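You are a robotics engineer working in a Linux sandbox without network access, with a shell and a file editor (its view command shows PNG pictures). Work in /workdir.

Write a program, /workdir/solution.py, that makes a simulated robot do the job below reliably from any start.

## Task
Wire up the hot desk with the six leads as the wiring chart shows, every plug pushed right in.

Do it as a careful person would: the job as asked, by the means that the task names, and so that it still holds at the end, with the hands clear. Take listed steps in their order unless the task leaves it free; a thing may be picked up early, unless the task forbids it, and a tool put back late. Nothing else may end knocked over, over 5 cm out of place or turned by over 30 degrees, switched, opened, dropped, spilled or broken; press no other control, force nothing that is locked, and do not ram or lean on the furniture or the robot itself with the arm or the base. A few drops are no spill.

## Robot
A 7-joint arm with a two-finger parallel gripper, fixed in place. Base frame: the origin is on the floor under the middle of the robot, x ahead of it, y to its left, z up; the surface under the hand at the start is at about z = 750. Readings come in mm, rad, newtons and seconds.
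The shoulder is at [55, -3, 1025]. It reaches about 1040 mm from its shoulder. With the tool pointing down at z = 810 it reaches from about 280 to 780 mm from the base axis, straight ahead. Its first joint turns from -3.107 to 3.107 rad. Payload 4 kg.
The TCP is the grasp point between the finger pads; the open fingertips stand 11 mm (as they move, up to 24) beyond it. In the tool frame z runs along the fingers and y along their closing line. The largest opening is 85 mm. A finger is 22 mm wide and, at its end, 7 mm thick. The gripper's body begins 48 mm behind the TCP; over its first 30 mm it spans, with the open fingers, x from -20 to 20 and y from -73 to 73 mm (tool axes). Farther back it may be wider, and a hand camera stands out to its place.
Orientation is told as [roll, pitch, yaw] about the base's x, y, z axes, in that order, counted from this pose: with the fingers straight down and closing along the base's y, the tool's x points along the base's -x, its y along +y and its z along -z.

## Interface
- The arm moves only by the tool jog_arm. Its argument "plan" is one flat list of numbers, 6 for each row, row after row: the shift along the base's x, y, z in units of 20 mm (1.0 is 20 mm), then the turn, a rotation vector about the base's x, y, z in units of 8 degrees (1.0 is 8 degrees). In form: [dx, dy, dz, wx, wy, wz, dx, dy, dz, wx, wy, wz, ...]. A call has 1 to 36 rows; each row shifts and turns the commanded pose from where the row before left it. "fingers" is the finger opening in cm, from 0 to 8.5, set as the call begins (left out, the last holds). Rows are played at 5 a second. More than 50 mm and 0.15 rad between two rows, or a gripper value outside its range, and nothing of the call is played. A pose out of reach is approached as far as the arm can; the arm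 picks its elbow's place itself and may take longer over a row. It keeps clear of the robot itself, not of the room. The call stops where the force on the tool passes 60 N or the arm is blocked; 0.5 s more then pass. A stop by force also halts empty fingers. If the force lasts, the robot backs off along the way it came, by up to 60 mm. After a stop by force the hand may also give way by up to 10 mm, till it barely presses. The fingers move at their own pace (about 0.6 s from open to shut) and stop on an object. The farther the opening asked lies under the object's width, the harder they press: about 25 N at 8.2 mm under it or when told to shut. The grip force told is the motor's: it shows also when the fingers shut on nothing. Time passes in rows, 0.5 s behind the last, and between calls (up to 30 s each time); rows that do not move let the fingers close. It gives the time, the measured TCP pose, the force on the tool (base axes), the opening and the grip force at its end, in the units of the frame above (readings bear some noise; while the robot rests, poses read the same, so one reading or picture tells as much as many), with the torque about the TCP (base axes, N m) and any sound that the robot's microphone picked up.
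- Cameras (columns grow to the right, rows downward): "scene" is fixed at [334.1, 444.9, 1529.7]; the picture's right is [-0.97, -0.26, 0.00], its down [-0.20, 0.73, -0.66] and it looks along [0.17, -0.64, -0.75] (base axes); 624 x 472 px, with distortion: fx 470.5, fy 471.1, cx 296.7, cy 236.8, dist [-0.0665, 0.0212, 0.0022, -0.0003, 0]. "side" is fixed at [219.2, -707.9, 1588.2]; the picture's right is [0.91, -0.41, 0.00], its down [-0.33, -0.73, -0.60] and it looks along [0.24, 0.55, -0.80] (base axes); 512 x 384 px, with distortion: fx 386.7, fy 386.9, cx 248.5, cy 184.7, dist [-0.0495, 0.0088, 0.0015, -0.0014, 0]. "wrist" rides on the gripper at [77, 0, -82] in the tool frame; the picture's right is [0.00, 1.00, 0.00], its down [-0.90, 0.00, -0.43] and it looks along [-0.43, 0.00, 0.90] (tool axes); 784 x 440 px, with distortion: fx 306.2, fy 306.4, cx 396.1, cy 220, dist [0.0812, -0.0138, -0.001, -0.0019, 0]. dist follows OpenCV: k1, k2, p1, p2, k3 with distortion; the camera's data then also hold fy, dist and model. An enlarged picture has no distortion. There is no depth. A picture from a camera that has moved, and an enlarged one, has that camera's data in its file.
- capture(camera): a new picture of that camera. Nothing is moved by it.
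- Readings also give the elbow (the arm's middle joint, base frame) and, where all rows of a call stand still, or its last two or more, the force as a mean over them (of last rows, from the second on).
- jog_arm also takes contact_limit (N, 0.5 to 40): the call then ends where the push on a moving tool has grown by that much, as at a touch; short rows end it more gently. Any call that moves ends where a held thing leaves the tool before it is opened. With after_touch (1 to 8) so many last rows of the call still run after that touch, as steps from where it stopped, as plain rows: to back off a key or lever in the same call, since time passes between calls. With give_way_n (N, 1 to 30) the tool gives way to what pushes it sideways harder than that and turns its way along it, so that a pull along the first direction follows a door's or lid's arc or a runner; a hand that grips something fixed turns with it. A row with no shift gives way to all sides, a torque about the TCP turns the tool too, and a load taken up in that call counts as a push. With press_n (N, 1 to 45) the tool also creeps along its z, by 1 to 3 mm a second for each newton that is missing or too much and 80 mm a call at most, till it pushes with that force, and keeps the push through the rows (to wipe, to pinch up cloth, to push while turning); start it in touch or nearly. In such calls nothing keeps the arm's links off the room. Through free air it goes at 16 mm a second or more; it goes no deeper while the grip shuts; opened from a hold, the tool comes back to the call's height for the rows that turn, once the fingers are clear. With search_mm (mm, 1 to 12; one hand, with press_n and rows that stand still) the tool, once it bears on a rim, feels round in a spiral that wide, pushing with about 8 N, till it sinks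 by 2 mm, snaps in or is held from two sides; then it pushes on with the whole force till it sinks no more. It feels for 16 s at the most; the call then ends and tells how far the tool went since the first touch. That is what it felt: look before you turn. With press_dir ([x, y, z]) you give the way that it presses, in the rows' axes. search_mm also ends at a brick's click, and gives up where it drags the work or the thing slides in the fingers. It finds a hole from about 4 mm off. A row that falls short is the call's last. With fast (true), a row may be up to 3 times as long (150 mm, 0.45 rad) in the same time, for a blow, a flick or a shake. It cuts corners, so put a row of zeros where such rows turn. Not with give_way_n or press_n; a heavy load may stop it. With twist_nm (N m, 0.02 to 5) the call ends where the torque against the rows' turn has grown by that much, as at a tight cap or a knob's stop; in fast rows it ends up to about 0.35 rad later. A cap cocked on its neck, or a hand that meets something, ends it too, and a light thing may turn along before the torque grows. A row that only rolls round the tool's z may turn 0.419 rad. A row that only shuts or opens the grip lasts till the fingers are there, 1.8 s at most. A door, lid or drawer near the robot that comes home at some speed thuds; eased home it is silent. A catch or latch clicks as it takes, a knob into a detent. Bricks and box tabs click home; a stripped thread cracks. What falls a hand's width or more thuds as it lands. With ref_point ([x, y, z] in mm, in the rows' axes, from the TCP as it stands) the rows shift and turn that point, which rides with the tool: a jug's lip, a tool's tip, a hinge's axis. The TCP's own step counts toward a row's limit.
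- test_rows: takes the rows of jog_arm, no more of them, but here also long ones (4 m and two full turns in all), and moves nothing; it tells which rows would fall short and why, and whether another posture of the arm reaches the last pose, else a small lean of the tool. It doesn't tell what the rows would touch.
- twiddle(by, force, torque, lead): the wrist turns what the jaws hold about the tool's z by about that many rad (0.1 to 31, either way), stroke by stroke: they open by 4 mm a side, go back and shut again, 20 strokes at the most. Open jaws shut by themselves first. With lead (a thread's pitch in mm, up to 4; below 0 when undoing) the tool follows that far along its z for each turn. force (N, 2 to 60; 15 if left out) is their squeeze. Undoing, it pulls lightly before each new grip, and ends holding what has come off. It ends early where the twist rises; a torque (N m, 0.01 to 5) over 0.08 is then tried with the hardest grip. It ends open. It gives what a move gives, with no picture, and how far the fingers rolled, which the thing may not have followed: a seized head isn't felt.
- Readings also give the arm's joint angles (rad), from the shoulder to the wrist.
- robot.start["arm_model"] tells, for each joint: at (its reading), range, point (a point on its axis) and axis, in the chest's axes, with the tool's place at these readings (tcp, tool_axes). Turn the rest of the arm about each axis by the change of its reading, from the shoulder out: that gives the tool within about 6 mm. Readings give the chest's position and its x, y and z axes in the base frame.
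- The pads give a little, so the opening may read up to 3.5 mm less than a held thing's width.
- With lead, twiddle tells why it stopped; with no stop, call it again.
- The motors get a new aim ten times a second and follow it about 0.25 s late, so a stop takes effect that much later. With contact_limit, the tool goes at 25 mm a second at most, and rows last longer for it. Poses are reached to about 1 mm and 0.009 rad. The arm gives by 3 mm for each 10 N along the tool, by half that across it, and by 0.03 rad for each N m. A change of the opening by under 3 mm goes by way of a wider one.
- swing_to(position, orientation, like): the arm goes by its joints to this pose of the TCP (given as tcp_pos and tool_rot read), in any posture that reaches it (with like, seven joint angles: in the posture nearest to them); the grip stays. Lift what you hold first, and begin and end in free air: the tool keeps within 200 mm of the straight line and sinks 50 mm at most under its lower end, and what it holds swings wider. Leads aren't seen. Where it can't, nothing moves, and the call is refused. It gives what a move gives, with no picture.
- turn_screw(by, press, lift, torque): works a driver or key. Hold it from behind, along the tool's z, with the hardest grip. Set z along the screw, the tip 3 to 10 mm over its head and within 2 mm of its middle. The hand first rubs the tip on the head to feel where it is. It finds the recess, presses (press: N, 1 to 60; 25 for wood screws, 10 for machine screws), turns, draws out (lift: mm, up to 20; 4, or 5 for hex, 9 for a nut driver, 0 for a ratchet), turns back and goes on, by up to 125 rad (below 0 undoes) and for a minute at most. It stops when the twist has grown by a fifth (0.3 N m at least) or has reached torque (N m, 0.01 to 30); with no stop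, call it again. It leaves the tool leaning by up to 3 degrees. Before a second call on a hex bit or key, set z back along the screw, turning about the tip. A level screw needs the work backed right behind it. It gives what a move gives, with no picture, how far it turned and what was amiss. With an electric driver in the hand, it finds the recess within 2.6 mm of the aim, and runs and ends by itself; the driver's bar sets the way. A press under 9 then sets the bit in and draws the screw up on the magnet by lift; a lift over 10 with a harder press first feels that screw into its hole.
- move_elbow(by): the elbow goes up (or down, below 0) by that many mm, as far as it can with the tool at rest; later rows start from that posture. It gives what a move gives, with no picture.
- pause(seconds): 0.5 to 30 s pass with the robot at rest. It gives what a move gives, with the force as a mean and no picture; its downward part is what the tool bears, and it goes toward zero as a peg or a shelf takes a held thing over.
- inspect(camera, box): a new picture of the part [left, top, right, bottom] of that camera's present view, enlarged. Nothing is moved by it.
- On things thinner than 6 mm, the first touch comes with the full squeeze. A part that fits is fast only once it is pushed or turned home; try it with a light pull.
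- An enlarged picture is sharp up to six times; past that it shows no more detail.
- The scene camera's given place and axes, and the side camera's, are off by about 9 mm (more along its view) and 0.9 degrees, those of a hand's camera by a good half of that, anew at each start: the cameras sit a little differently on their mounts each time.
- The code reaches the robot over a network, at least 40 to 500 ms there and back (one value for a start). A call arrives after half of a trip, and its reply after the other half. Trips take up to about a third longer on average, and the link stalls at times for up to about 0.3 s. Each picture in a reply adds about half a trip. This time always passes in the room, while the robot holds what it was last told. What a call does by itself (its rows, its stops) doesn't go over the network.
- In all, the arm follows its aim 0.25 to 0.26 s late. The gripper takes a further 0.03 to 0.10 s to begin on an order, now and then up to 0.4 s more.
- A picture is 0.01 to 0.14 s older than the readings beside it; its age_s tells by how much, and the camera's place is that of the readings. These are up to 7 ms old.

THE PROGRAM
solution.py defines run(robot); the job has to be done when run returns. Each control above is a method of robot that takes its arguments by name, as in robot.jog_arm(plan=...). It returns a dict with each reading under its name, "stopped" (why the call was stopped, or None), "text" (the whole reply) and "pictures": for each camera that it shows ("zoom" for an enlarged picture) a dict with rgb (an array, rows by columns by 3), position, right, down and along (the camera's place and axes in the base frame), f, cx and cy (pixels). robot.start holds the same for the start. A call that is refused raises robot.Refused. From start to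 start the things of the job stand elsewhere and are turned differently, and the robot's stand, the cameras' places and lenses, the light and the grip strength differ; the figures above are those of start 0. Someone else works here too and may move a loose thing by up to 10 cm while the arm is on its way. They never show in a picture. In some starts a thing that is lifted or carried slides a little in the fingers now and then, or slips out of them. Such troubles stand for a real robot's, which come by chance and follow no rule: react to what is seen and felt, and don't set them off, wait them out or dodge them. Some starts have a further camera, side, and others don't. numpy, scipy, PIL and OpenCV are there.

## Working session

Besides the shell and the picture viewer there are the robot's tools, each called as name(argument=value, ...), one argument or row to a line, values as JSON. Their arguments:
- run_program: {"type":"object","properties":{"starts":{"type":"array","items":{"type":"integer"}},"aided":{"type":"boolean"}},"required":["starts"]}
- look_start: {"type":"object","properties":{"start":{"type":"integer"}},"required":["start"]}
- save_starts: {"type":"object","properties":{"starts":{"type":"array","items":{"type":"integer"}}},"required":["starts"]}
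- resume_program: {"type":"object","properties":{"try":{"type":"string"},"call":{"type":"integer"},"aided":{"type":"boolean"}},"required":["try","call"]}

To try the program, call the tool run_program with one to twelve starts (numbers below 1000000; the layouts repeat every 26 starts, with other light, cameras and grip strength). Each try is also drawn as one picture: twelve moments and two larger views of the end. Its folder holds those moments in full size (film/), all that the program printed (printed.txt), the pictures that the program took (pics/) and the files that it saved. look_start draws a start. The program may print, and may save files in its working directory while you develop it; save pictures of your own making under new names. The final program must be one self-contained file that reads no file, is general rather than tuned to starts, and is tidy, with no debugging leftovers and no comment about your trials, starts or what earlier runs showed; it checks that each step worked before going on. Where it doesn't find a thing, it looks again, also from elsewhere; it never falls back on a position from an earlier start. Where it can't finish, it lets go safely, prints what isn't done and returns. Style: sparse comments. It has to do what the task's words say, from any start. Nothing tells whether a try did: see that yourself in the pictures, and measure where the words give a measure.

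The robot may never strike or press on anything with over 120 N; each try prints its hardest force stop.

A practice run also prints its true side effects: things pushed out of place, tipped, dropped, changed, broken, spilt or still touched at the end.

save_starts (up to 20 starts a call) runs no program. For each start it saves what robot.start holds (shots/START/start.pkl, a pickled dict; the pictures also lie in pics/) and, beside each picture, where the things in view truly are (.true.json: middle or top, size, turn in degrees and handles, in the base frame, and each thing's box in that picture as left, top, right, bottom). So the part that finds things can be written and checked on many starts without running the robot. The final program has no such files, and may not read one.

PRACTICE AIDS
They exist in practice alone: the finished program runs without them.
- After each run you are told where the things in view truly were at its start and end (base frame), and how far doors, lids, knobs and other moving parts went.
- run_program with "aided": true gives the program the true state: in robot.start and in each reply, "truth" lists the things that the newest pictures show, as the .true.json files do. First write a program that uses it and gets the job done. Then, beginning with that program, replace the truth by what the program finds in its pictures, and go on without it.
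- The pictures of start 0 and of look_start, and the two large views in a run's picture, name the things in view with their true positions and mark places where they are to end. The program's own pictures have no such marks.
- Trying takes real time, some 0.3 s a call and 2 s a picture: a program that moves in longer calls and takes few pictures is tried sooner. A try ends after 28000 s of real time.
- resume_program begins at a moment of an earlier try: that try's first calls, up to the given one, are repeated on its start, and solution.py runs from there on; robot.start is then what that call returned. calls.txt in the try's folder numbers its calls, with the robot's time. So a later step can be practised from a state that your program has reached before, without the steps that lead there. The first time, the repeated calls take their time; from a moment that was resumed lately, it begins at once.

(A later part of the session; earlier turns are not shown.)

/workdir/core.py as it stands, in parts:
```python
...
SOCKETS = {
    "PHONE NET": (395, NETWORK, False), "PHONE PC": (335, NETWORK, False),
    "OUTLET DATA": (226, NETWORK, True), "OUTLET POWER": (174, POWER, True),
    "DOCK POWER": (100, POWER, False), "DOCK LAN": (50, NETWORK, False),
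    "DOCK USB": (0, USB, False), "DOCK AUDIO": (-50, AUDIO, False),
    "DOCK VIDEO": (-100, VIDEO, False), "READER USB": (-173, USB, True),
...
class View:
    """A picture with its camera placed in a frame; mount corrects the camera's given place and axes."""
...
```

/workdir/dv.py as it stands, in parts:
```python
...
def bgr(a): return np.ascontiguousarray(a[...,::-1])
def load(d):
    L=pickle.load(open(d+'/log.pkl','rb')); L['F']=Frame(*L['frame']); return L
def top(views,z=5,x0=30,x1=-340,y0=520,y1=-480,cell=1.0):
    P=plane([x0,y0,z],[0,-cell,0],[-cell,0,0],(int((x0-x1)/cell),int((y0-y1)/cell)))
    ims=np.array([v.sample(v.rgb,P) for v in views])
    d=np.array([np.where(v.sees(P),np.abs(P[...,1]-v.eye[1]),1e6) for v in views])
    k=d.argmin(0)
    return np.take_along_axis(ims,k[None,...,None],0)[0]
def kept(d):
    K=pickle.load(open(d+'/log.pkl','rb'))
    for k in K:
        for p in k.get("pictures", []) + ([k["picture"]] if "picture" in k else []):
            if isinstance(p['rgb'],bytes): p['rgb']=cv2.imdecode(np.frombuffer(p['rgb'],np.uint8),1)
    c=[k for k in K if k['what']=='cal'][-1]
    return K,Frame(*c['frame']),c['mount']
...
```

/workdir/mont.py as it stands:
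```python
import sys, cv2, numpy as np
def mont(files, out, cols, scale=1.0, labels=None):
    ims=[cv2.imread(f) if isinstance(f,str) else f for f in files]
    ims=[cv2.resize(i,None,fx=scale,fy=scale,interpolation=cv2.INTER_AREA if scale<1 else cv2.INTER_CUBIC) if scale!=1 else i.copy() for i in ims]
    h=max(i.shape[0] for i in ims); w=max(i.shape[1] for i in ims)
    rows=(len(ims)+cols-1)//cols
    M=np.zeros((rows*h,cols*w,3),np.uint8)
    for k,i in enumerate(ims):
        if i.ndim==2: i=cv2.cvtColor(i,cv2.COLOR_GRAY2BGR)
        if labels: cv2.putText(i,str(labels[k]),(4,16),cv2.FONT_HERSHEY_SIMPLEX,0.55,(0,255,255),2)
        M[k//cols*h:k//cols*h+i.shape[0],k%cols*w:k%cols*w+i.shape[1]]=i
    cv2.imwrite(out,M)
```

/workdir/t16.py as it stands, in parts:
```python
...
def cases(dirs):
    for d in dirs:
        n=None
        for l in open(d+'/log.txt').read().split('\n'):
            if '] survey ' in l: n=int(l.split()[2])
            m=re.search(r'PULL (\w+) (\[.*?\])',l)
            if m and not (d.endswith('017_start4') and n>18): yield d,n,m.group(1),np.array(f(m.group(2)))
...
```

```bash
cd /workdir && cat > t36.py <<'E'
import pickle,itertools,numpy as np,sys,re
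from dv import *
R={}
for k in (0,1): R.update(pickle.load(open(f'ord{k}.pkl','rb')))
ims=[];labs=[];total=0;cases=[]
for d in sorted(R,key=lambda d:int(d.split('start')[-1])%26):
    rec=R[d]; i=-1; hits=[]
    for line in open(d+'/log.txt'):
        if '] survey ' in line: i+=1
        m=re.search(r'PLUG (\w+) \[\s*(\S+)\s+(\S+)\s*\].*?([A-Z]+ [A-Z]+)',line)
        if m and i<len(rec) and rec[i]:
            c=m[1]; xy=np.array([float(m[2]),float(m[3])]); total+=1
            P=rec[i]['plugs'][c]
            if not P: continue
            j=int(np.argmin([np.linalg.norm(p.centre[:2]-xy) for p in P]))
            if j<len(rec[i]['on'][c]) and rec[i]['on'][c][j]: hits.append((i,c,xy,m[4],rec[i]['on'][c][j]))
    if hits:
        K,F,mt=kept(d); S=[k for k in K if k['what']=='survey']
        for i,c,xy,name,on in hits:
            print(len(ims),int(d.split('start')[-1])%26,d,len(rec),i,c,xy,name,on); cases.append((d,i,c,xy,name))
            mid=(xy[1]+SOCKETS[name][0])/2; t=[]
            for k in (i,i+1):
                im=bgr(top([View(p,F,mt) for p in S[k]['pictures']],x0=10,x1=-310,y0=mid+220,y1=mid-220.5)); im=np.clip(im*(190/np.median(im)),0,255).astype(np.uint8)
                if k==i: cv2.arrowedLine(im,(int(mid+220-xy[1]),int(10-xy[0])),(int(mid+220-SOCKETS[name][0]),20),(255,0,255),1)
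                t.append(im)
            ims.append(np.hstack(t)); labs.append(str(len(ims)-1))
print(total)
pickle.dump(cases,open('cases.pkl','wb'))
mont(ims[:21],'m1.png',3,0.55,labs[:21])
if len(ims)>21: mont(ims[21:42],'m2.png',3,0.55,labs[21:42])
E
python3 t36.py
```

```text
0 0 runs/031_start52 14 4 yellow [-86.5 314.5] DOCK LAN {'blue'}
1 0 runs/031_start52 14 10 white [-136.3 -252.2] DOCK USB {'red'}
2 1 runs/034_start79 21 7 yellow [-162.5  312.2] DOCK LAN {'blue'}
3 1 runs/034_start79 21 14 red [ -57.6 -218.9] MONITOR VIDEO {'green', 'yellow'}
4 1 runs/034_start79 21 18 red [ -27.8 -217.8] DOCK VIDEO {'green'}
5 2 runs/034_start80 17 2 black [-102.3  251.2] DOCK POWER {'blue'}
6 2 runs/034_start80 17 3 black [-46.6 314.3] OUTLET POWER {'blue'}
7 2 runs/031_start54 17 6 yellow [-111.1  288. ] DOCK LAN {'blue'}
8 3 runs/031_start55 15 6 yellow [-59.1 308. ] DOCK LAN {'blue'}
9 3 runs/031_start55 15 10 white [-102.8 -269.8] DOCK USB {'red'}
10 3 runs/031_start55 15 12 white [ -70.3 -291.2] READER USB {'red', 'green', 'black'}
11 4 runs/030_start56 23 16 red [ -55.3 -221. ] MONITOR VIDEO {'green', 'yellow'}
12 4 runs/030_start56 23 20 red [ -28.5 -215.7] DOCK VIDEO {'green'}
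13 4 runs/047_start100078 19 5 yellow [-147.4  292.6] DOCK LAN {'blue'}
14 4 runs/047_start100078 19 13 red [ -60.8 -209.9] MONITOR VIDEO {'green'}
15 4 runs/047_start100078 19 16 red [ -25.9 -187.1] DOCK VIDEO {'green'}
16 5 runs/030_start57 15 5 yellow [-76.9 343.4] PHONE PC {'blue'}
17 6 runs/050_start971678 16 5 yellow [-130.4  307.8] DOCK LAN {'blue'}
18 6 runs/031_start32 16 5 yellow [-130.2  307.8] DOCK LAN {'black', 'blue'}
19 7 runs/030_start33 18 12 yellow [-60.7 361.7] DOCK LAN {'blue'}
20 7 runs/030_start33 18 15 blue [-47.3 173.4] OUTLET DATA {'black', 'yellow'}
21 7 runs/047_start100159 19 12 yellow [-60.  353.7] DOCK LAN {'black', 'blue'}
22 7 runs/047_start100159 19 15 blue [-46.5 266.9] OUTLET DATA {'black', 'yellow'}
23 8 runs/034_start60 20 0 red [ -91.  -245.5] MONITOR VIDEO {'white'}
24 8 runs/034_start60 20 3 green [-84.4  79.4] DOCK AUDIO {'black', 'blue'}
25 9 runs/030_start35 16 2 black [-96.1 244.6] OUTLET POWER {'blue'}
26 9 runs/030_start35 16 6 yellow [-165.1  307.8] DOCK LAN {'blue'}
27 11 runs/031_start37 16 3 black [-53.5 253.7] OUTLET POWER {'blue'}
28 11 runs/031_start37 16 8 yellow [-141.   319.9] DOCK LAN {'blue'}
29 12 runs/030_start38 15 3 yellow [-181.3  320.8] DOCK LAN {'blue'}
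30 12 runs/030_start38 15 5 yellow [-92.2 431.4] PHONE PC {'blue'}
31 12 runs/030_start38 15 10 white [-119.  -280.2] DOCK USB {'red'}
32 12 runs/030_start38 15 12 white [ -68.  -301.9] READER USB {'red', 'green'}
33 13 runs/031_start39 15 9 red [ -61.9 -203.5] MONITOR VIDEO {'green'}
34 14 runs/030_start40 25 1 black [-65.9 267.6] OUTLET POWER {'yellow'}
35 14 runs/030_start40 25 4 green [-120.8  -63.9] SPEAKER AUDIO {'blue'}
36 14 runs/030_start40 25 5 green [-83.3  12.9] DOCK AUDIO {'blue'}
37 14 runs/030_start40 25 7 green [-65.8 -20.1] DOCK AUDIO {'blue'}
38 14 runs/030_start40 25 17 white [-113.6 -339.9] READER USB {'red'}
39 14 runs/030_start40 25 22 blue [-181.7  120.2] OUTLET DATA {'black'}
40 14 runs/034_start66 23 1 black [-64.4 268.9] OUTLET POWER {'yellow'}
41 14 runs/034_start66 23 4 green [-121.4  -64.4] SPEAKER AUDIO {'black', 'blue'}
42 14 runs/034_start66 23 7 green [-62.1 -21.4] DOCK AUDIO {'blue'}
43 14 runs/034_start66 23 20 blue [-93.3   7.5] OUTLET DATA {'black', 'yellow'}
44 14 runs/034_start92 23 1 black [-64.7 268.4] OUTLET POWER {'yellow'}
45 14 runs/034_start92 23 4 green [-121.5  -64. ] SPEAKER AUDIO {'black', 'blue'}
46 14 runs/034_start92 23 5 green [-84.5  11.6] DOCK AUDIO {'blue'}
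47 14 runs/034_start92 23 7 green [-66.3 -21. ] DOCK AUDIO {'blue'}
48 15 runs/031_start41 19 0 green [-86.5 -93.3] SPEAKER AUDIO {'red', 'black'}
49 15 runs/031_start41 19 8 blue [-121.6  231.5] OUTLET DATA {'black', 'yellow'}
50 15 runs/031_start41 19 10 white [ -59.5 -311.3] READER USB {'green'}
51 15 runs/031_start41 19 11 red [ -45. -203.] MONITOR VIDEO {'green'}
52 15 runs/050_start914253 17 7 blue [-112.6  229.5] OUTLET DATA {'black', 'yellow'}
53 15 runs/050_start914253 17 11 white [ -59.6 -310.7] READER USB {'green'}
54 15 runs/050_start914253 17 12 red [ -44.8 -203. ] MONITOR VIDEO {'green'}
55 16 runs/047_start100142 16 4 black [-142.3  294.6] OUTLET POWER {'blue'}
56 16 runs/047_start100142 16 6 yellow [-124.9  303.6] DOCK LAN {'blue'}
57 16 runs/047_start100142 16 10 white [-198.8 -267.5] DOCK USB {'red'}
58 16 runs/047_start100142 16 11 white [ -80.1 -339.7] READER USB {'red'}
59 16 runs/047_start100142 16 12 red [ -49.7 -208.7] DOCK VIDEO {'green', 'black', 'yellow'}
60 16 runs/047_start100142 16 13 red [-147.  -247.7] MONITOR VIDEO {'white', 'green'}
61 17 runs/030_start43 18 5 black [-144.7  278. ] OUTLET POWER {'blue', 'yellow'}
62 17 runs/030_start43 18 11 yellow [-68.2 296.9] PHONE PC {'blue'}
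63 17 runs/030_start43 18 14 white [-146.5 -343.6] READER USB {'red'}
64 17 runs/030_start43 18 15 yellow [-40.6 223.5] DOCK LAN {'black', 'blue'}
65 17 runs/034_start69 14 3 black [-113.4  274.9] OUTLET POWER {'blue', 'yellow'}
66 17 runs/034_start69 14 8 yellow [-66. 231.] DOCK LAN {'black', 'blue'}
67 17 runs/034_start69 14 9 yellow [-28.9 312.9] PHONE PC {'blue'}
68 17 runs/047_start100039 19 6 black [-116.7  274. ] OUTLET POWER {'blue', 'yellow'}
69 17 runs/047_start100039 19 11 yellow [-67.8 232.1] DOCK LAN {'black', 'blue'}
70 17 runs/047_start100039 19 12 yellow [-28.9 309.9] PHONE PC {'blue'}
71 17 runs/047_start100143 19 14 black [-139.   220.2] DOCK POWER {'yellow'}
72 17 runs/047_start100143 19 16 black [-78.6 317. ] OUTLET POWER {'blue', 'yellow'}
73 19 runs/050_start326839 17 0 red [-132.7 -210.3] MONITOR VIDEO {'white'}
74 19 runs/050_start326839 17 7 black [-98.6 294.2] OUTLET POWER {'blue'}
75 19 runs/050_start326839 17 10 yellow [-145.   296.8] PHONE PC {'blue'}
76 19 runs/050_start326839 17 11 white [ -27.6 -265.1] DOCK USB {'red'}
77 19 runs/050_start326839 17 12 white [ -31.7 -292. ] READER USB {'red'}
78 19 runs/050_start326839 17 13 green [-56.8 -98. ] SPEAKER AUDIO {'white'}
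79 19 runs/030_start45 18 5 black [-96.  295.8] OUTLET POWER {'blue'}
80 19 runs/030_start45 18 8 yellow [-135.3  299.9] PHONE PC {'blue'}
81 19 runs/030_start45 18 9 red [-132.9 -210.1] MONITOR VIDEO {'white'}
82 19 runs/030_start45 18 11 white [ -27.7 -264.7] DOCK USB {'red'}
83 19 runs/030_start45 18 12 white [ -32.2 -293.6] READER USB {'red'}
84 19 runs/030_start45 18 13 green [-56.8 -97.7] SPEAKER AUDIO {'white'}
85 20 runs/030_start46 14 9 white [-132.8 -249.1] DOCK USB {'red'}
86 20 runs/047_start100120 14 9 white [-132.8 -249.1] DOCK USB {'red'}
87 21 runs/034_start99 19 8 yellow [-81.6 362.7] DOCK LAN {'blue'}
88 21 runs/034_start99 19 15 white [ -67.6 -310.3] DOCK USB {'red'}
89 21 runs/034_start125 18 5 yellow [-84.5 362.9] DOCK LAN {'blue'}
90 21 runs/034_start73 17 5 yellow [-82.2 362.3] DOCK LAN {'blue'}
91 21 runs/034_start73 17 13 white [ -70.  -317.2] DOCK USB {'red'}
92 21 runs/047_start100069 19 6 yellow [-81.9 362.4] DOCK LAN {'blue'}
93 22 runs/031_start48 15 3 black [-24.5 325.3] OUTLET POWER {'yellow'}
94 22 runs/031_start48 15 5 yellow [-79.7 254.8] DOCK LAN {'black', 'blue'}
95 22 runs/047_start100070 15 4 black [-38.6 258. ] DOCK POWER {'blue'}
96 22 runs/047_start100070 15 5 black [-24.5 325. ] OUTLET POWER {'yellow'}
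97 22 runs/047_start100070 15 7 yellow [-90.9 255.6] DOCK LAN {'blue'}
98 22 runs/047_start100070 15 12 red [ -48.4 -249. ] MONITOR VIDEO {'green'}
99 23 runs/030_start49 18 9 red [ -51.8 -201.7] MONITOR VIDEO {'green'}
100 23 runs/030_start49 18 10 red [ -26.2 -136.2] DOCK VIDEO {'green'}
101 23 runs/030_start49 18 12 white [ -64.7 -214.7] DOCK USB {'red', 'green'}
102 23 runs/030_start49 18 15 white [ -61.1 -336.1] READER USB {'red', 'black'}
103 23 runs/047_start100019 16 7 red [ -51.8 -201.8] MONITOR VIDEO {'green'}
104 23 runs/047_start100019 16 8 red [ -25.9 -136.9] DOCK VIDEO {'green'}
105 23 runs/047_start100019 16 10 white [ -82.7 -216.7] DOCK USB {'red', 'green'}
106 23 runs/047_start100019 16 12 white [ -68.1 -303.8] READER USB {'red', 'green', 'black'}
107 24 runs/031_start50 21 16 white [-114.  -271.6] DOCK USB {'red'}
108 24 runs/031_start50 21 17 white [ -91.7 -354.7] READER USB {'red'}
109 25 runs/030_start51 18 7 yellow [-45.7 306. ] DOCK LAN {'black', 'blue'}
110 25 runs/030_start51 18 10 yellow [-42.8 332.5] PHONE PC {'black', 'blue'}
111 25 runs/030_start51 18 12 white [ -55.9 -298.2] DOCK USB {'red', 'green'}
112 25 runs/030_start51 18 14 white [ -57.  -307.8] DOCK USB {'red', 'green'}
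113 25 runs/030_start51 18 15 white [ -58.  -336.2] READER USB {'green'}
114 25 runs/034_start77 16 9 yellow [-45.1 306.1] DOCK LAN {'blue'}
115 25 runs/034_start77 16 12 white [ -54.9 -298.1] DOCK USB {'red', 'green'}
116 25 runs/034_start77 16 13 white [ -58.8 -337.3] READER USB {'green'}
117 25 runs/047_start100099 16 7 yellow [-45.  305.7] DOCK LAN {'black', 'blue'}
118 25 runs/047_start100099 16 10 yellow [-45.  331.2] PHONE PC {'black', 'blue'}
119 25 runs/047_start100099 16 12 white [ -56.3 -303.7] DOCK USB {'red', 'green'}
120 25 runs/047_start100099 16 13 white [ -58.  -335.1] READER USB {'green'}
121 25 runs/047_start100151 16 9 yellow [-44.8 305.5] DOCK LAN {'blue'}
122 25 runs/047_start100151 16 12 white [ -57.7 -301.9] DOCK USB {'red', 'green'}
123 25 runs/047_start100151 16 13 white [ -58.1 -339.4] READER USB {'green'}
581
```

View /workdir/m1.png

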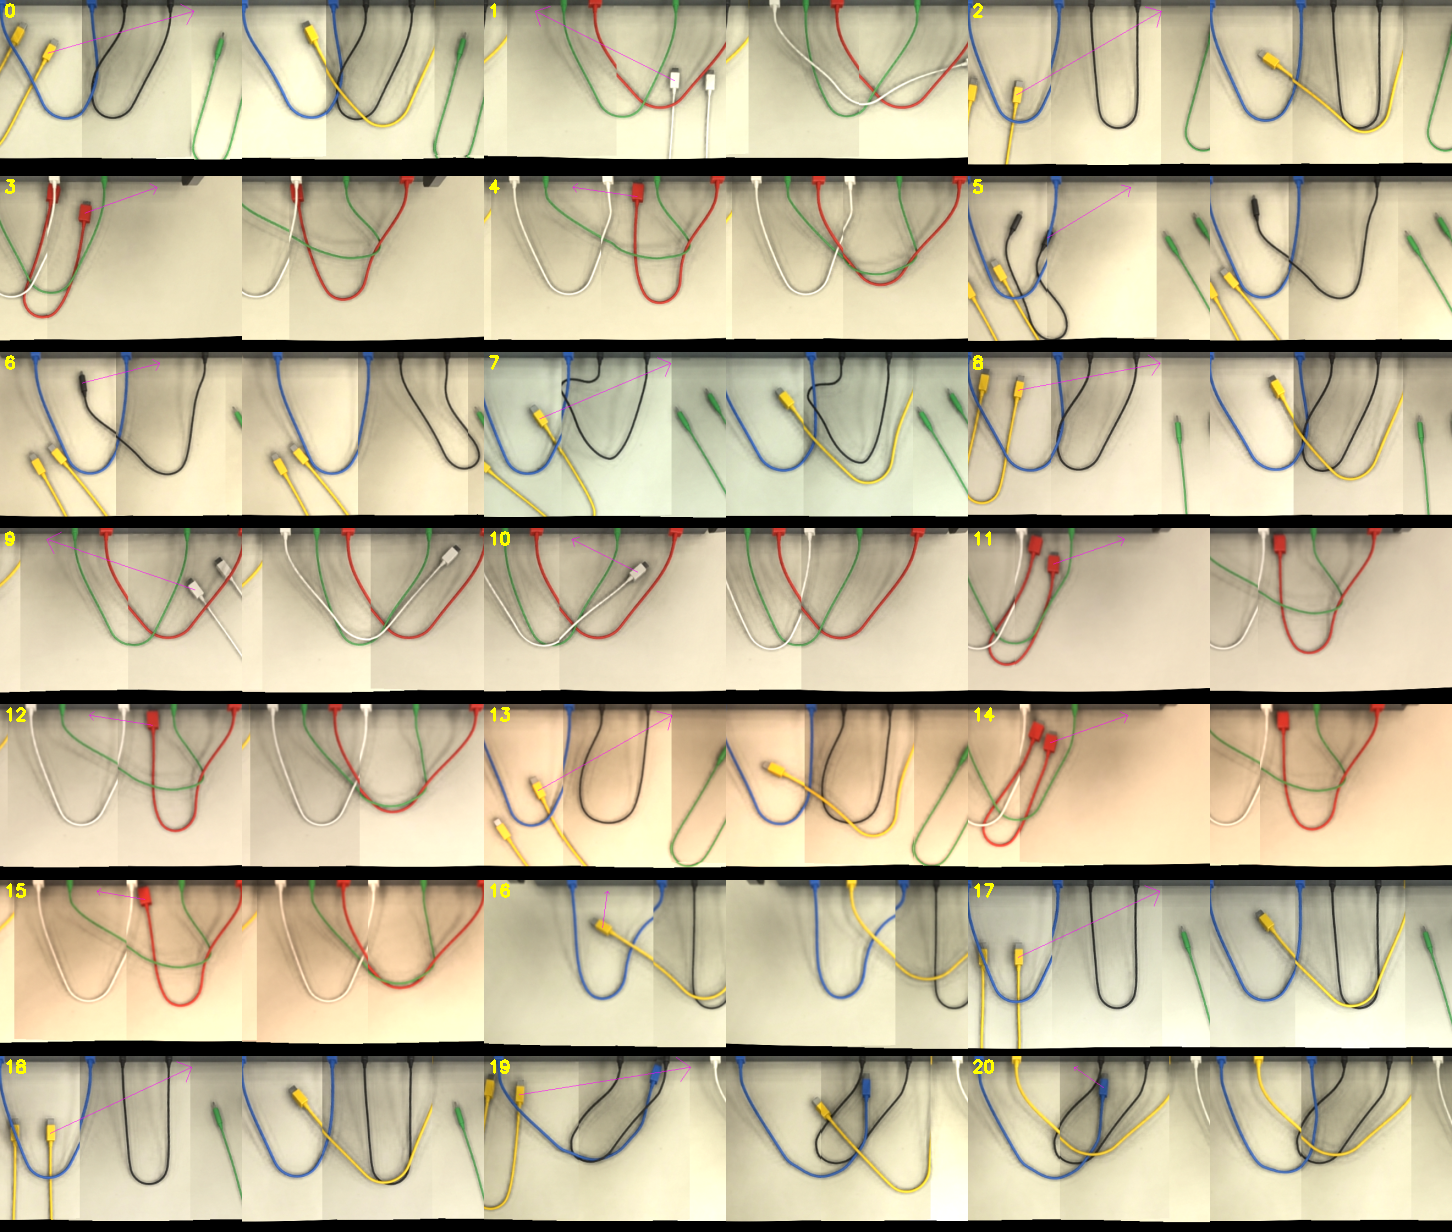

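```bash
cd /workdir && md5sum solution.py core.py && python3 unused.py; grep -nE "open\(|pickle|print\(|truth" solution.py; python3 - <<'E'
import glob,random,os
used={int(d.split('start')[-1].split('_')[0]) for d in glob.glob('runs/*start*')}|{int(d) for d in os.listdir('shots') if d.isdigit()}
random.seed(51)
def pick(l):
    while True:
        s=random.randrange(4000,38000)*26+l
        if s not in used and s<1000000: used.add(s); return s
L=list(range(26)); random.shuffle(L)
L+=[17,21,14,8,4,1,15,22,3,7]
S=[pick(l) for l in L]
for i in range(0,36,12): print(S[i:i+12],[s%26 for s in S[i:i+12]])
E
```

```text
38bb3a8e9035d7bc5c629f4374affd3f  solution.py
38bb3a8e9035d7bc5c629f4374affd3f  core.py
unused top run
unused local take_posture {None}
1416:                print(f"Not done: the {COLOUR[name]} lead isn't in {name}.")
1418:                print(f"Not checked: the {COLOUR[name]} plug in {name} may not be right in.")
1420:            print("All twelve plugs are in and were pressed home.")
1429:            print("The rail with the sockets wasn't found.")
1431:        print("A move was refused:", refusal)
[695727, 614643, 729710, 869152, 433344, 154219, 850608, 390209, 905034, 125825, 207250, 285018] [19, 3, 20, 24, 2, 13, 18, 1, 0, 11, 4, 6]
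[287426, 401949, 894929, 131596, 844286, 811082, 446272, 734159, 294887, 930123, 408335, 714471] [22, 15, 9, 10, 14, 12, 8, 23, 21, 25, 5, 17]
[871328, 947915, 304399, 853627, 121616, 843630, 173632, 912315, 977251, 273776, 627097, 887959] [16, 7, 17, 21, 14, 8, 4, 1, 15, 22, 3, 7]
```

run_program(
  starts=[695727,614643,729710,869152,433344,154219,850608,390209,905034,125825,207250,285018],
)

```text
start 695727: the program ran to its end; ended at 762 s after 362 calls; force stops 0; side effects: none; picture: runs/051_start695727/film.png
truly, at the start (base frame, mm): black lead middle [228.0, 263.0, 752.0]; black plug middle [335.0, 335.0, 756.0], turned -70.0 degrees; black plug middle [356.0, 275.0, 756.0], turned -70.0 degrees; blue lead middle [357.0, 213.0, 753.0]; blue plug middle [436.0, 316.0, 756.0], turned -52.0 degrees; blue plug middle [476.0, 266.0, 756.0], turned -52.0 degrees; yellow lead middle [120.0, 421.0, 753.0]; yellow plug middle [223.0, 501.0, 756.0], turned -67.0 degrees; yellow plug middle [248.0, 442.0, 756.0], turned -67.0 degrees; white lead middle [660.0, -19.0, 752.0]; white plug middle [753.0, 70.0, 755.0], turned -59.0 degrees; white plug middle [784.0, 14.0, 755.0], turned -61.0 degrees; green lead middle [524.0, 176.0, 752.0]; green plug middle [628.0, 255.0, 755.0], turned -67.0 degrees; green plug middle [654.0, 196.0, 755.0], turned -67.0 degrees; red lead middle [578.0, -11.0, 754.0]
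truly, at the end (base frame, mm): black lead middle [410.0, 351.0, 772.0]; black plug middle [490.0, 419.0, 793.0], turned -45.0 degrees; black plug middle [543.0, 366.0, 792.0], turned -45.0 degrees; blue lead middle [312.0, 431.0, 772.0]; blue plug middle [335.0, 576.0, 792.0], turned -45.0 degrees; blue plug middle [455.0, 457.0, 792.0], turned -45.0 degrees; yellow lead middle [405.0, 362.0, 774.0]; yellow plug middle [378.0, 533.0, 792.0], turned -44.0 degrees; yellow plug middle [579.0, 332.0, 792.0], turned -45.0 degrees; white lead middle [597.0, 147.0, 770.0]; white plug middle [613.0, 295.0, 792.0], turned -45.0 degrees; white plug middle [736.0, 173.0, 792.0], turned -45.0 degrees; green lead middle [640.0, 107.0, 771.0]; green plug middle [650.0, 262.0, 792.0], turned -45.0 degrees; green plug middle [794.0, 118.0, 792.0], turned -45.0 degrees; red lead middle [698.0, 60.0, 771.0]
All twelve plugs are in and were pressed home.

start 614643: the program ran to its end; ended at 603 s after 319 calls; force stops 0; side effects: none; picture: runs/051_start614643/film.png
truly, at the start (base frame, mm): black lead middle [333.0, 15.0, 752.0]; black plug middle [458.0, -14.0, 756.0], turned -117.0 degrees; black plug middle [429.0, -71.0, 756.0], turned -117.0 degrees; blue lead middle [378.0, -195.0, 753.0]; blue plug middle [501.0, -153.0, 756.0], turned -86.0 degrees; blue plug middle [506.0, -217.0, 756.0], turned -86.0 degrees; yellow lead middle [430.0, 89.0, 753.0]; yellow plug middle [560.0, 96.0, 756.0], turned -101.0 degrees; yellow plug middle [547.0, 33.0, 756.0], turned -101.0 degrees; white lead middle [422.0, -645.0, 752.0]; white plug middle [504.0, -546.0, 755.0], turned -54.0 degrees; white plug middle [541.0, -597.0, 755.0], turned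 -54.0 degrees; green lead middle [353.0, -303.0, 752.0]; green plug middle [476.0, -258.0, 755.0], turned -84.0 degrees; green plug middle [482.0, -322.0, 755.0], turned -84.0 degrees; red lead middle [360.0, -439.0, 753.0]
truly, at the end (base frame, mm): black lead middle [481.0, -101.0, 771.0]; black plug middle [593.0, -101.0, 792.0], turned -90.0 degrees; black plug middle [593.0, -175.0, 792.0], turned -90.0 degrees; blue lead middle [477.0, 23.0, 771.0]; blue plug middle [595.0, 120.0, 792.0], turned -90.0 degrees; blue plug middle [595.0, -49.0, 792.0], turned -90.0 degrees; yellow lead middle [492.0, -82.0, 777.0]; yellow plug middle [595.0, 60.0, 792.0], turned -90.0 degrees; yellow plug middle [594.0, -225.0, 792.0], turned -90.0 degrees; white lead middle [476.0, -365.0, 771.0]; white plug middle [592.0, -275.0, 792.0], turned -90.0 degrees; white plug middle [592.0, -448.0, 792.0], turned -90.0 degrees; green lead middle [479.0, -428.0, 769.0]; green plug middle [595.0, -325.0, 792.0], turned -90.0 degrees; green plug middle [595.0, -528.0, 792.0], turned -89.0 degrees; red lead middle [486.0, -499.0, 772.0]
All twelve plugs are in and were pressed home.

start 729710: the program ran to its end; ended at 771 s after 370 calls; force stops 0; side effects: none; picture: runs/051_start729710/film.png
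truly, at the start (base frame, mm): black lead middle [347.0, 365.0, 752.0]; black plug middle [428.0, 458.0, 756.0], turned -48.0 degrees; black plug middle [470.0, 410.0, 756.0], turned -48.0 degrees; blue lead middle [346.0, 245.0, 754.0]; blue plug middle [414.0, 356.0, 756.0], turned -45.0 degrees; blue plug middle [458.0, 309.0, 757.0], turned -47.0 degrees; yellow lead middle [140.0, 503.0, 753.0]; yellow plug middle [206.0, 615.0, 756.0], turned -45.0 degrees; yellow plug middle [251.0, 570.0, 756.0], turned -45.0 degrees; white lead middle [567.0, -4.0, 752.0]; white plug middle [635.0, 106.0, 755.0], turned -46.0 degrees; white plug middle [679.0, 59.0, 755.0], turned -46.0 degrees; green lead middle [413.0, 237.0, 752.0]; green plug middle [525.0, 305.0, 755.0], turned -73.0 degrees; green plug middle [544.0, 244.0, 755.0], turned -73.0 degrees; red lead middle [568.0, 99.0, 753.0]
truly, at the end (base frame, mm): black lead middle [345.0, 398.0, 768.0]; black plug middle [420.0, 489.0, 792.0], turned -45.0 degrees; black plug middle [472.0, 437.0, 792.0], turned -45.0 degrees; blue lead middle [240.0, 503.0, 772.0]; blue plug middle [265.0, 647.0, 792.0], turned -45.0 degrees; blue plug middle [384.0, 527.0, 792.0], turned -45.0 degrees; yellow lead middle [336.0, 432.0, 775.0]; yellow plug middle [307.0, 604.0, 792.0], turned -45.0 degrees; yellow plug middle [509.0, 403.0, 792.0], turned -45.0 degrees; white lead middle [555.0, 206.0, 772.0]; white plug middle [543.0, 366.0, 792.0], turned -45.0 degrees; white plug middle [665.0, 244.0, 792.0], turned -45.0 degrees; green lead middle [564.0, 187.0, 768.0]; green plug middle [580.0, 332.0, 792.0], turned -45.0 degrees; green plug middle [723.0, 189.0, 792.0], turned -45.0 degrees; red lead middle [621.0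, 158.0, 773.0]
All twelve plugs are in and were pressed home.

start 869152: the program ran to its end; ended at 756 s after 370 calls; force stops 0; side effects: none; picture: runs/051_start869152/film.png
truly, at the start (base frame, mm): black lead middle [221.0, 256.0, 751.0]; black plug middle [285.0, 368.0, 756.0], turned -44.0 degrees; black plug middle [330.0, 324.0, 756.0], turned -44.0 degrees; blue lead middle [397.0, 266.0, 753.0]; blue plug middle [484.0, 363.0, 756.0], turned -56.0 degrees; blue plug middle [520.0, 309.0, 756.0], turned -56.0 degrees; yellow lead middle [97.0, 376.0, 752.0]; yellow plug middle [169.0, 484.0, 756.0], turned -48.0 degrees; yellow plug middle [212.0, 437.0, 756.0], turned -48.0 degrees; white lead middle [629.0, -40.0, 752.0]; white plug middle [699.0, 68.0, 755.0], turned -47.0 degrees; white plug middle [742.0, 21.0, 755.0], turned -47.0 degrees; green lead middle [521.0, 134.0, 752.0]; green plug middle [554.0, 260.0, 755.0], turned -28.0 degrees; green plug middle [610.0, 230.0, 755.0], turned -32.0 degrees; red lead middle [564.0, 83.0, 754.0]
truly, at the end (base frame, mm): black lead middle [396.0, 340.0, 769.0]; black plug middle [455.0, 454.0, 792.0], turned -45.0 degrees; black plug middle [507.0, 402.0, 791.0], turned -45.0 degrees; blue lead middle [276.0, 467.0, 772.0]; blue plug middle [300.0, 611.0, 792.0], turned -45.0 degrees; blue plug middle [419.0, 492.0, 792.0], turned -45.0 degrees; yellow lead middle [371.0, 396.0, 777.0]; yellow plug middle [342.0, 569.0, 792.0], turned -45.0 degrees; yellow plug middle [544.0, 368.0, 792.0], turned -45.0 degrees; white lead middle [563.0, 182.0, 771.0]; white plug middle [578.0, 331.0, 792.0], turned -45.0 degrees; white plug middle [700.0, 208.0, 792.0],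 turned -45.0 degrees; green lead middle [604.0, 144.0, 770.0]; green plug middle [615.0, 297.0, 792.0], turned -45.0 degrees; green plug middle [759.0, 153.0, 792.0], turned -44.0 degrees; red lead middle [664.0, 95.0, 772.0]
All twelve plugs are in and were pressed home.

start 433344: the program ran to its end; ended at 843 s after 448 calls; force stops 0; side effects: none; picture: runs/051_start433344/film.png
truly, at the start (base frame, mm): black lead middle [180.0, 461.0, 752.0]; black plug middle [245.0, 577.0, 756.0], turned -71.0 degrees; black plug middle [266.0, 517.0, 756.0], turned -71.0 degrees; blue lead middle [268.0, 339.0, 753.0]; blue plug middle [340.0, 447.0, 756.0], turned -48.0 degrees; blue plug middle [383.0, 399.0, 756.0], turned -48.0 degrees; yellow lead middle [96.0, 422.0, 753.0]; yellow plug middle [99.0, 552.0, 756.0], turned -16.0 degrees; yellow plug middle [161.0, 535.0, 756.0], turned -16.0 degrees; white lead middle [571.0, -15.0, 752.0]; white plug middle [615.0, 106.0, 755.0], turned -34.0 degrees; white plug middle [667.0, 69.0, 755.0], turned -34.0 degrees; green lead middle [419.0, 222.0, 752.0]; green plug middle [419.0, 353.0, 755.0], turned -14.0 degrees; green plug middle [481.0, 337.0, 755.0], turned -14.0 degrees; red lead middle [477.0, 112.0, 753.0]
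truly, at the end (base frame, mm): black lead middle [359.0, 394.0, 769.0]; black plug middle [384.0, 525.0, 792.0], turned -45.0 degrees; black plug middle [437.0, 472.0, 792.0], turned -45.0 degrees; blue lead middle [205.0, 537.0, 771.0]; blue plug middle [229.0, 682.0, 792.0], turned -45.0 degrees; blue plug middle [349.0, 563.0, 792.0], turned -45.0 degrees; yellow lead middle [300.0, 467.0, 777.0]; yellow plug middle [272.0, 640.0, 792.0], turned -45.0 degrees; yellow plug middle [473.0, 438.0, 792.0], turned -45.0 degrees; white lead middle [487.0, 256.0, 772.0]; white plug middle [507.0, 402.0, 792.0], turned -45.0 degrees; white plug middle [630.0, 279.0, 792.0], turned -45.0 degrees; green lead middle [533.0, 214.0, 770.0]; green plug middle [544.0, 368.0, 792.0], turned -45.0 degrees; green plug middle [688.0, 224.0, 791.0], turned -45.0 degrees; red lead middle [591.0, 167.0, 772.0]
All twelve plugs are in and were pressed home.

start 154219: the program ran to its end; ended at 734 s after 327 calls; force stops 0; side effects: none; picture: runs/051_start154219/film.png
truly, at the start (base frame, mm): black lead middle [340.0, 296.0, 752.0]; black plug middle [379.0, 416.0, 756.0], turned -28.0 degrees; black plug middle [435.0, 386.0, 756.0], turned -35.0 degrees; blue lead middle [383.0, 202.0, 754.0]; blue plug middle [458.0, 311.0, 756.0], turned -47.0 degrees; blue plug middle [496.0, 260.0, 756.0], turned -48.0 degrees; yellow lead middle [100.0, 606.0, 753.0]; yellow plug middle [218.0, 659.0, 756.0], turned -80.0 degrees; yellow plug middle [229.0, 596.0, 756.0], turned -80.0 degrees; white lead middle [559.0, -79.0, 751.0]; white plug middle [596.0, 44.0, 755.0], turned -31.0 degrees; white plug middle [651.0, 11.0, 755.0], turned -31.0 degrees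; green lead middle [460.0, 246.0, 752.0]; green plug middle [555.0, 335.0, 755.0], turned -61.0 degrees; green plug middle [587.0, 279.0, 755.0], turned -61.0 degrees; red lead middle [568.0, 87.0, 753.0]
truly, at the end (base frame, mm): black lead middle [362.0, 374.0, 771.0]; black plug middle [420.0, 489.0, 792.0], turned -45.0 degrees; black plug middle [472.0, 437.0, 792.0], turned -45.0 degrees; blue lead middle [239.0, 503.0, 772.0]; blue plug middle [264.0, 647.0, 792.0], turned -45.0 degrees; blue plug middle [384.0, 527.0, 792.0], turned -45.0 degrees; yellow lead middle [337.0, 432.0, 772.0]; yellow plug middle [307.0, 605.0, 792.0], turned -45.0 degrees; yellow plug middle [509.0, 403.0, 792.0], turned -45.0 degrees; white lead middle [521.0, 223.0, 772.0]; white plug middle [543.0, 366.0, 792.0], turned -45.0 degrees; white plug middle [665.0, 244.0, 792.0], turned -45.0 degrees; green lead middle [614.0, 162.0, 773.0]; green plug middle [580.0, 333.0, 792.0], turned -45.0 degrees; green plug middle [723.0, 189.0, 792.0], turned -45.0 degrees; red lead middle [624.0, 135.0, 771.0]
All twelve plugs are in and were pressed home.

start 850608: the program ran to its end; ended at 604 s after 296 calls; force stops 0; side effects: none; picture: runs/051_start850608/film.png
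truly, at the start (base frame, mm): black lead middle [431.0, 130.0, 752.0]; black plug middle [535.0, 207.0, 756.0], turned -67.0 degrees; black plug middle [557.0, 147.0, 756.0], turned -70.0 degrees; blue lead middle [401.0, 104.0, 755.0]; blue plug middle [528.0, 71.0, 757.0], turned -118.0 degrees; blue plug middle [496.0, 16.0, 756.0], turned -118.0 degrees; yellow lead middle [323.0, 252.0, 753.0]; yellow plug middle [439.0, 310.0, 756.0], turned -77.0 degrees; yellow plug middle [453.0, 248.0, 756.0], turned -77.0 degrees; white lead middle [428.0, -414.0, 752.0]; white plug middle [552.0, -383.0, 755.0], turned -91.0 degrees; white plug middle [552.0, -447.0, 755.0], turned -91.0 degrees; green lead middle [430.0, -45.0, 752.0]; green plug middle [559.0, -68.0, 755.0], turned -114.0 degrees; green plug middle [533.0, -126.0, 755.0], turned -114.0 degrees; red lead middle [357.0, -294.0, 753.0]
truly, at the end (base frame, mm): black lead middle [481.0, 100.0, 770.0]; black plug middle [593.0, 99.0, 792.0], turned -90.0 degrees; black plug middle [593.0, 25.0, 791.0], turned -90.0 degrees; blue lead middle [477.0, 224.0, 771.0]; blue plug middle [595.0, 320.0, 792.0], turned -90.0 degrees; blue plug middle [595.0, 151.0, 792.0], turned -90.0 degrees; yellow lead middle [493.0, 118.0, 777.0]; yellow plug middle [595.0, 260.0, 792.0], turned -90.0 degrees; yellow plug middle [594.0, -25.0, 792.0], turned -90.0 degrees; white lead middle [476.0, -165.0, 771.0]; white plug middle [593.0, -75.0, 792.0], turned -90.0 degrees; white plug middle [592.0, -248.0, 792.0], turned -90.0 degrees; green lead middle [479.0, -227.0, 771.0]; green plug middle [595.0, -125.0, 792.0], turned -90.0 degrees; green plug middle [595.0, -328.0, 792.0], turned -90.0 degrees; red lead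 middle [486.0, -301.0, 772.0]
All twelve plugs are in and were pressed home.

start 390209: the program ran to its end; ended at 703 s after 330 calls; force stops 0; side effects: none; picture: runs/051_start390209/film.png
truly, at the start (base frame, mm): black lead middle [317.0, 4.0, 752.0]; black plug middle [446.0, 11.0, 756.0], turned -101.0 degrees; black plug middle [434.0, -51.0, 756.0], turned -101.0 degrees; blue lead middle [378.0, -123.0, 753.0]; blue plug middle [507.0, -109.0, 756.0], turned -98.0 degrees; blue plug middle [499.0, -172.0, 756.0], turned -98.0 degrees; yellow lead middle [319.0, 164.0, 753.0]; yellow plug middle [449.0, 169.0, 756.0], turned -102.0 degrees; yellow plug middle [435.0, 106.0, 756.0], turned -102.0 degrees; white lead middle [415.0, -602.0, 752.0]; white plug middle [530.0, -544.0, 755.0], turned -78.0 degrees; white plug middle [543.0, -607.0, 755.0], turned -78.0 degrees; green lead middle [432.0, -259.0, 752.0]; green plug middle [563.0, -270.0, 755.0], turned -109.0 degrees; green plug middle [542.0, -331.0, 755.0], turned -109.0 degrees; red lead middle [452.0, -487.0, 753.0]
truly, at the end (base frame, mm): black lead middle [471.0, -90.0, 769.0]; black plug middle [593.0, -51.0, 792.0], turned -90.0 degrees; black plug middle [593.0, -125.0, 792.0], turned -90.0 degrees; blue lead middle [475.0, 85.0, 772.0]; blue plug middle [594.0, 170.0, 792.0], turned -90.0 degrees; blue plug middle [594.0, 1.0, 792.0], turned -90.0 degrees; yellow lead middle [492.0, -32.0, 778.0]; yellow plug middle [594.0, 110.0, 792.0], turned -89.0 degrees; yellow plug middle [595.0, -175.0, 792.0], turned -90.0 degrees; white lead middle [475.0, -313.0, 772.0]; white plug middle [593.0, -225.0, 792.0], turned -90.0 degrees; white plug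 middle [593.0, -398.0, 792.0], turned -90.0 degrees; green lead middle [488.0, -408.0, 773.0]; green plug middle [595.0, -275.0, 792.0], turned -90.0 degrees; green plug middle [595.0, -478.0, 792.0], turned -89.0 degrees; red lead middle [487.0, -445.0, 772.0]
All twelve plugs are in and were pressed home.

start 905034: the program ran to its end; ended at 616 s after 311 calls; force stops 0; side effects: none; picture: runs/051_start905034/film.png
truly, at the start (base frame, mm): black lead middle [368.0, 60.0, 752.0]; black plug middle [490.0, 22.0, 756.0], turned -122.0 degrees; black plug middle [457.0, -32.0, 756.0], turned -122.0 degrees; blue lead middle [424.0, -58.0, 753.0]; blue plug middle [552.0, -88.0, 756.0], turned -120.0 degrees; blue plug middle [520.0, -144.0, 756.0], turned -120.0 degrees; yellow lead middle [426.0, 177.0, 753.0]; yellow plug middle [551.0, 145.0, 756.0], turned -119.0 degrees; yellow plug middle [521.0, 89.0, 756.0], turned -119.0 degrees; white lead middle [344.0, -503.0, 752.0]; white plug middle [470.0, -477.0, 755.0], turned -93.0 degrees; white plug middle [466.0, -541.0, 755.0], turned -93.0 degrees; green lead middle [402.0, -219.0, 752.0]; green plug middle [533.0, -222.0, 755.0], turned -105.0 degrees; green plug middle [516.0, -284.0, 755.0], turned -105.0 degrees; red lead middle [393.0, -359.0, 753.0]
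truly, at the end (base frame, mm): black lead middle [479.0, -53.0, 771.0]; black plug middle [593.0, -51.0, 792.0], turned -90.0 degrees; black plug middle [593.0, -125.0, 792.0], turned -90.0 degrees; blue lead middle [478.0, 69.0, 772.0]; blue plug middle [595.0, 170.0, 792.0], turned -90.0 degrees; blue plug middle [595.0, 1.0, 792.0], turned -90.0 degrees; yellow lead middle [492.0, -31.0, 778.0]; yellow plug middle [595.0, 110.0, 792.0], turned -90.0 degrees; yellow plug middle [595.0, -175.0, 792.0], turned -90.0 degrees; white lead middle [489.0, -348.0, 772.0]; white plug middle [593.0, -225.0, 792.0], turned -90.0 degrees; white plug middle [593.0, -398.0, 792.0], turned -90.0 degrees; green lead middle [481.0, -366.0, 768.0]; green plug middle [595.0, -275.0, 792.0], turned -90.0 degrees; green plug middle [595.0, -478.0, 792.0], turned -89.0 degrees; red lead middle [500.0, -429.0, 774.0]
All twelve plugs are in and were pressed home.

start 125825: the program ran to its end; ended at 629 s after 333 calls; force stops 0; side effects: none; picture: runs/051_start125825/film.png
truly, at the start (base frame, mm): black lead middle [421.0, 123.0, 752.0]; black plug middle [550.0, 129.0, 756.0], turned -102.0 degrees; black plug middle [537.0, 67.0, 756.0], turned -102.0 degrees; blue lead middle [368.0, -45.0, 753.0]; blue plug middle [479.0, 24.0, 756.0], turned -72.0 degrees; blue plug middle [498.0, -37.0, 756.0], turned -72.0 degrees; yellow lead middle [344.0, 236.0, 753.0]; yellow plug middle [472.0, 258.0, 756.0], turned -94.0 degrees; yellow plug middle [467.0, 195.0, 756.0], turned -94.0 degrees; white lead middle [457.0, -556.0, 752.0]; white plug middle [550.0, -467.0, 755.0], turned -61.0 degrees; white plug middle [581.0, -523.0, 755.0], turned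 -61.0 degrees; green lead middle [405.0, -157.0, 752.0]; green plug middle [525.0, -105.0, 755.0], turned -81.0 degrees; green plug middle [535.0, -168.0, 755.0], turned -81.0 degrees; red lead middle [453.0, -283.0, 753.0]
truly, at the end (base frame, mm): black lead middle [481.0, 49.0, 771.0]; black plug middle [593.0, 49.0, 792.0], turned -91.0 degrees; black plug middle [593.0, -25.0, 792.0], turned -90.0 degrees; blue lead middle [477.0, 173.0, 771.0]; blue plug middle [594.0, 270.0, 792.0], turned -90.0 degrees; blue plug middle [594.0, 101.0, 792.0], turned -90.0 degrees; yellow lead middle [492.0, 68.0, 777.0]; yellow plug middle [595.0, 210.0, 792.0], turned -90.0 degrees; yellow plug middle [594.0, -75.0, 792.0], turned -91.0 degrees; white lead middle [476.0, -212.0, 770.0]; white plug middle [593.0, -125.0, 792.0], turned -90.0 degrees; white plug middle [593.0, -298.0, 792.0], turned -90.0 degrees; green lead middle [479.0, -276.0, 770.0]; green plug middle [595.0, -175.0, 792.0], turned -90.0 degrees; green plug middle [595.0, -378.0, 792.0], turned -90.0 degrees; red lead middle [488.0, -352.0, 770.0]
All twelve plugs are in and were pressed home.

start 207250: the program ran to its end; ended at 912 s after 455 calls; force stops 0; side effects: none; picture: runs/051_start207250/film.png
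truly, at the start (base frame, mm): black lead middle [223.0, 470.0, 753.0]; black plug middle [317.0, 555.0, 756.0], turned -67.0 degrees; black plug middle [343.0, 496.0, 756.0], turned -67.0 degrees; blue lead middle [284.0, 288.0, 753.0]; blue plug middle [389.0, 363.0, 756.0], turned -69.0 degrees; blue plug middle [413.0, 304.0, 756.0], turned -69.0 degrees; yellow lead middle [156.0, 342.0, 753.0]; yellow plug middle [145.0, 472.0, 756.0], turned -9.0 degrees; yellow plug middle [208.0, 461.0, 756.0], turned -9.0 degrees; white lead middle [589.0, 4.0, 752.0]; white plug middle [649.0, 118.0, 755.0], turned -42.0 degrees; white plug middle [696.0, 75.0, 755.0], turned -42.0 degrees; green lead middle [415.0, 225.0, 752.0]; green plug middle [530.0, 288.0, 755.0], turned -75.0 degrees; green plug middle [546.0, 226.0, 755.0], turned -75.0 degrees; red lead middle [579.0, 120.0, 753.0]
truly, at the end (base frame, mm): black lead middle [346.0, 419.0, 773.0]; black plug middle [420.0, 489.0, 792.0], turned -45.0 degrees; black plug middle [472.0, 437.0, 792.0], turned -45.0 degrees; blue lead middle [243.0, 500.0, 771.0]; blue plug middle [265.0, 647.0, 792.0], turned -45.0 degrees; blue plug middle [384.0, 527.0, 792.0], turned -45.0 degrees; yellow lead middle [336.0, 432.0, 776.0]; yellow plug middle [307.0, 604.0, 792.0], turned -44.0 degrees; yellow plug middle [509.0, 403.0, 792.0], turned -45.0 degrees; white lead middle [523.0, 225.0, 770.0]; white plug middle [543.0, 366.0, 792.0], turned -45.0 degrees; white plug middle [665.0, 243.0, 791.0], turned -45.0 degrees; green lead middle [599.0, 162.0, 772.0]; green plug middle [580.0, 332.0, 792.0], turned -45.0 degrees; green plug middle [724.0, 189.0, 792.0], turned -44.0 degrees; red lead middle [623.0,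 137.0, 772.0]
All twelve plugs are in and were pressed home.

start 285018: the program ran to its end; ended at 782 s after 367 calls; force stops 0; side effects: none; picture: runs/051_start285018/film.png
truly, at the start (base frame, mm): black lead middle [264.0, -98.0, 752.0]; black plug middle [378.0, -39.0, 756.0], turned -77.0 degrees; black plug middle [393.0, -101.0, 756.0], turned -77.0 degrees; blue lead middle [355.0, -197.0, 753.0]; blue plug middle [461.0, -122.0, 756.0], turned -69.0 degrees; blue plug middle [484.0, -182.0, 756.0], turned -69.0 degrees; yellow lead middle [301.0, 65.0, 753.0]; yellow plug middle [427.0, 97.0, 756.0], turned -90.0 degrees; yellow plug middle [427.0, 33.0, 756.0], turned -90.0 degrees; white lead middle [319.0, -625.0, 752.0]; white plug middle [445.0, -600.0, 755.0], turned -93.0 degrees; white plug middle [442.0, -664.0, 755.0], turned -93.0 degrees; green lead middle [347.0, -339.0, 752.0]; green plug middle [459.0, -271.0, 755.0], turned -73.0 degrees; green plug middle [478.0, -332.0, 755.0], turned -73.0 degrees; red lead middle [314.0, -439.0, 753.0]
truly, at the end (base frame, mm): black lead middle [421.0, -142.0, 769.0]; black plug middle [543.0, -101.0, 792.0], turned -90.0 degrees; black plug middle [543.0, -175.0, 792.0], turned -90.0 degrees; blue lead middle [425.0, 36.0, 771.0]; blue plug middle [545.0, 120.0, 792.0], turned -90.0 degrees; blue plug middle [545.0, -49.0, 792.0], turned -90.0 degrees; yellow lead middle [442.0, -83.0, 777.0]; yellow plug middle [544.0, 60.0, 792.0], turned -90.0 degrees; yellow plug middle [544.0, -225.0, 792.0], turned -90.0 degrees; white lead middle [426.0, -367.0, 771.0]; white plug middle [542.0, -275.0, 792.0], turned -90.0 degrees; white plug middle [542.0,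 -448.0, 792.0], turned -90.0 degrees; green lead middle [429.0, -426.0, 771.0]; green plug middle [545.0, -325.0, 792.0], turned -90.0 degrees; green plug middle [545.0, -528.0, 792.0], turned -89.0 degrees; red lead middle [436.0, -500.0, 772.0]
All twelve plugs are in and were pressed home.
```

```bash
cd /workdir && python3 redcheck.py red_051.png runs/051_start*
```

```text
runs/051_start125825 5 20 [(0.0, -34.5), (0.0, -35.0)]
runs/051_start154219 5 23 [(-0.5, -35.0), (-0.5, -34.5)]
runs/051_start207250 5 21 [(-0.5, -35.0), (-0.5, -34.5)]
runs/051_start285018 5 20 [(0.5, -34.5), (0.0, -35.0)]
runs/051_start390209 5 19 [(-1.5, -35.5), (-1.0, -34.0)]
runs/051_start433344 5 19 [(-0.5, -34.5), (-0.5, -35.0)]
runs/051_start614643 5 19 [(0.0, -34.5), (-0.5, -35.0)]
runs/051_start695727 5 20 [(-1.0, -35.5), (-0.5, -35.0)]
runs/051_start729710 5 20 [(-0.5, -34.5), (-1.0, -34.5)]
runs/051_start850608 5 19 [(-1.0, -35.0), (-1.0, -35.5)]
runs/051_start869152 5 20 [(-0.5, -34.5), (0.0, -34.5)]
runs/051_start905034 5 19 [(-1.0, -35.0), (-1.0, -35.5)]
```

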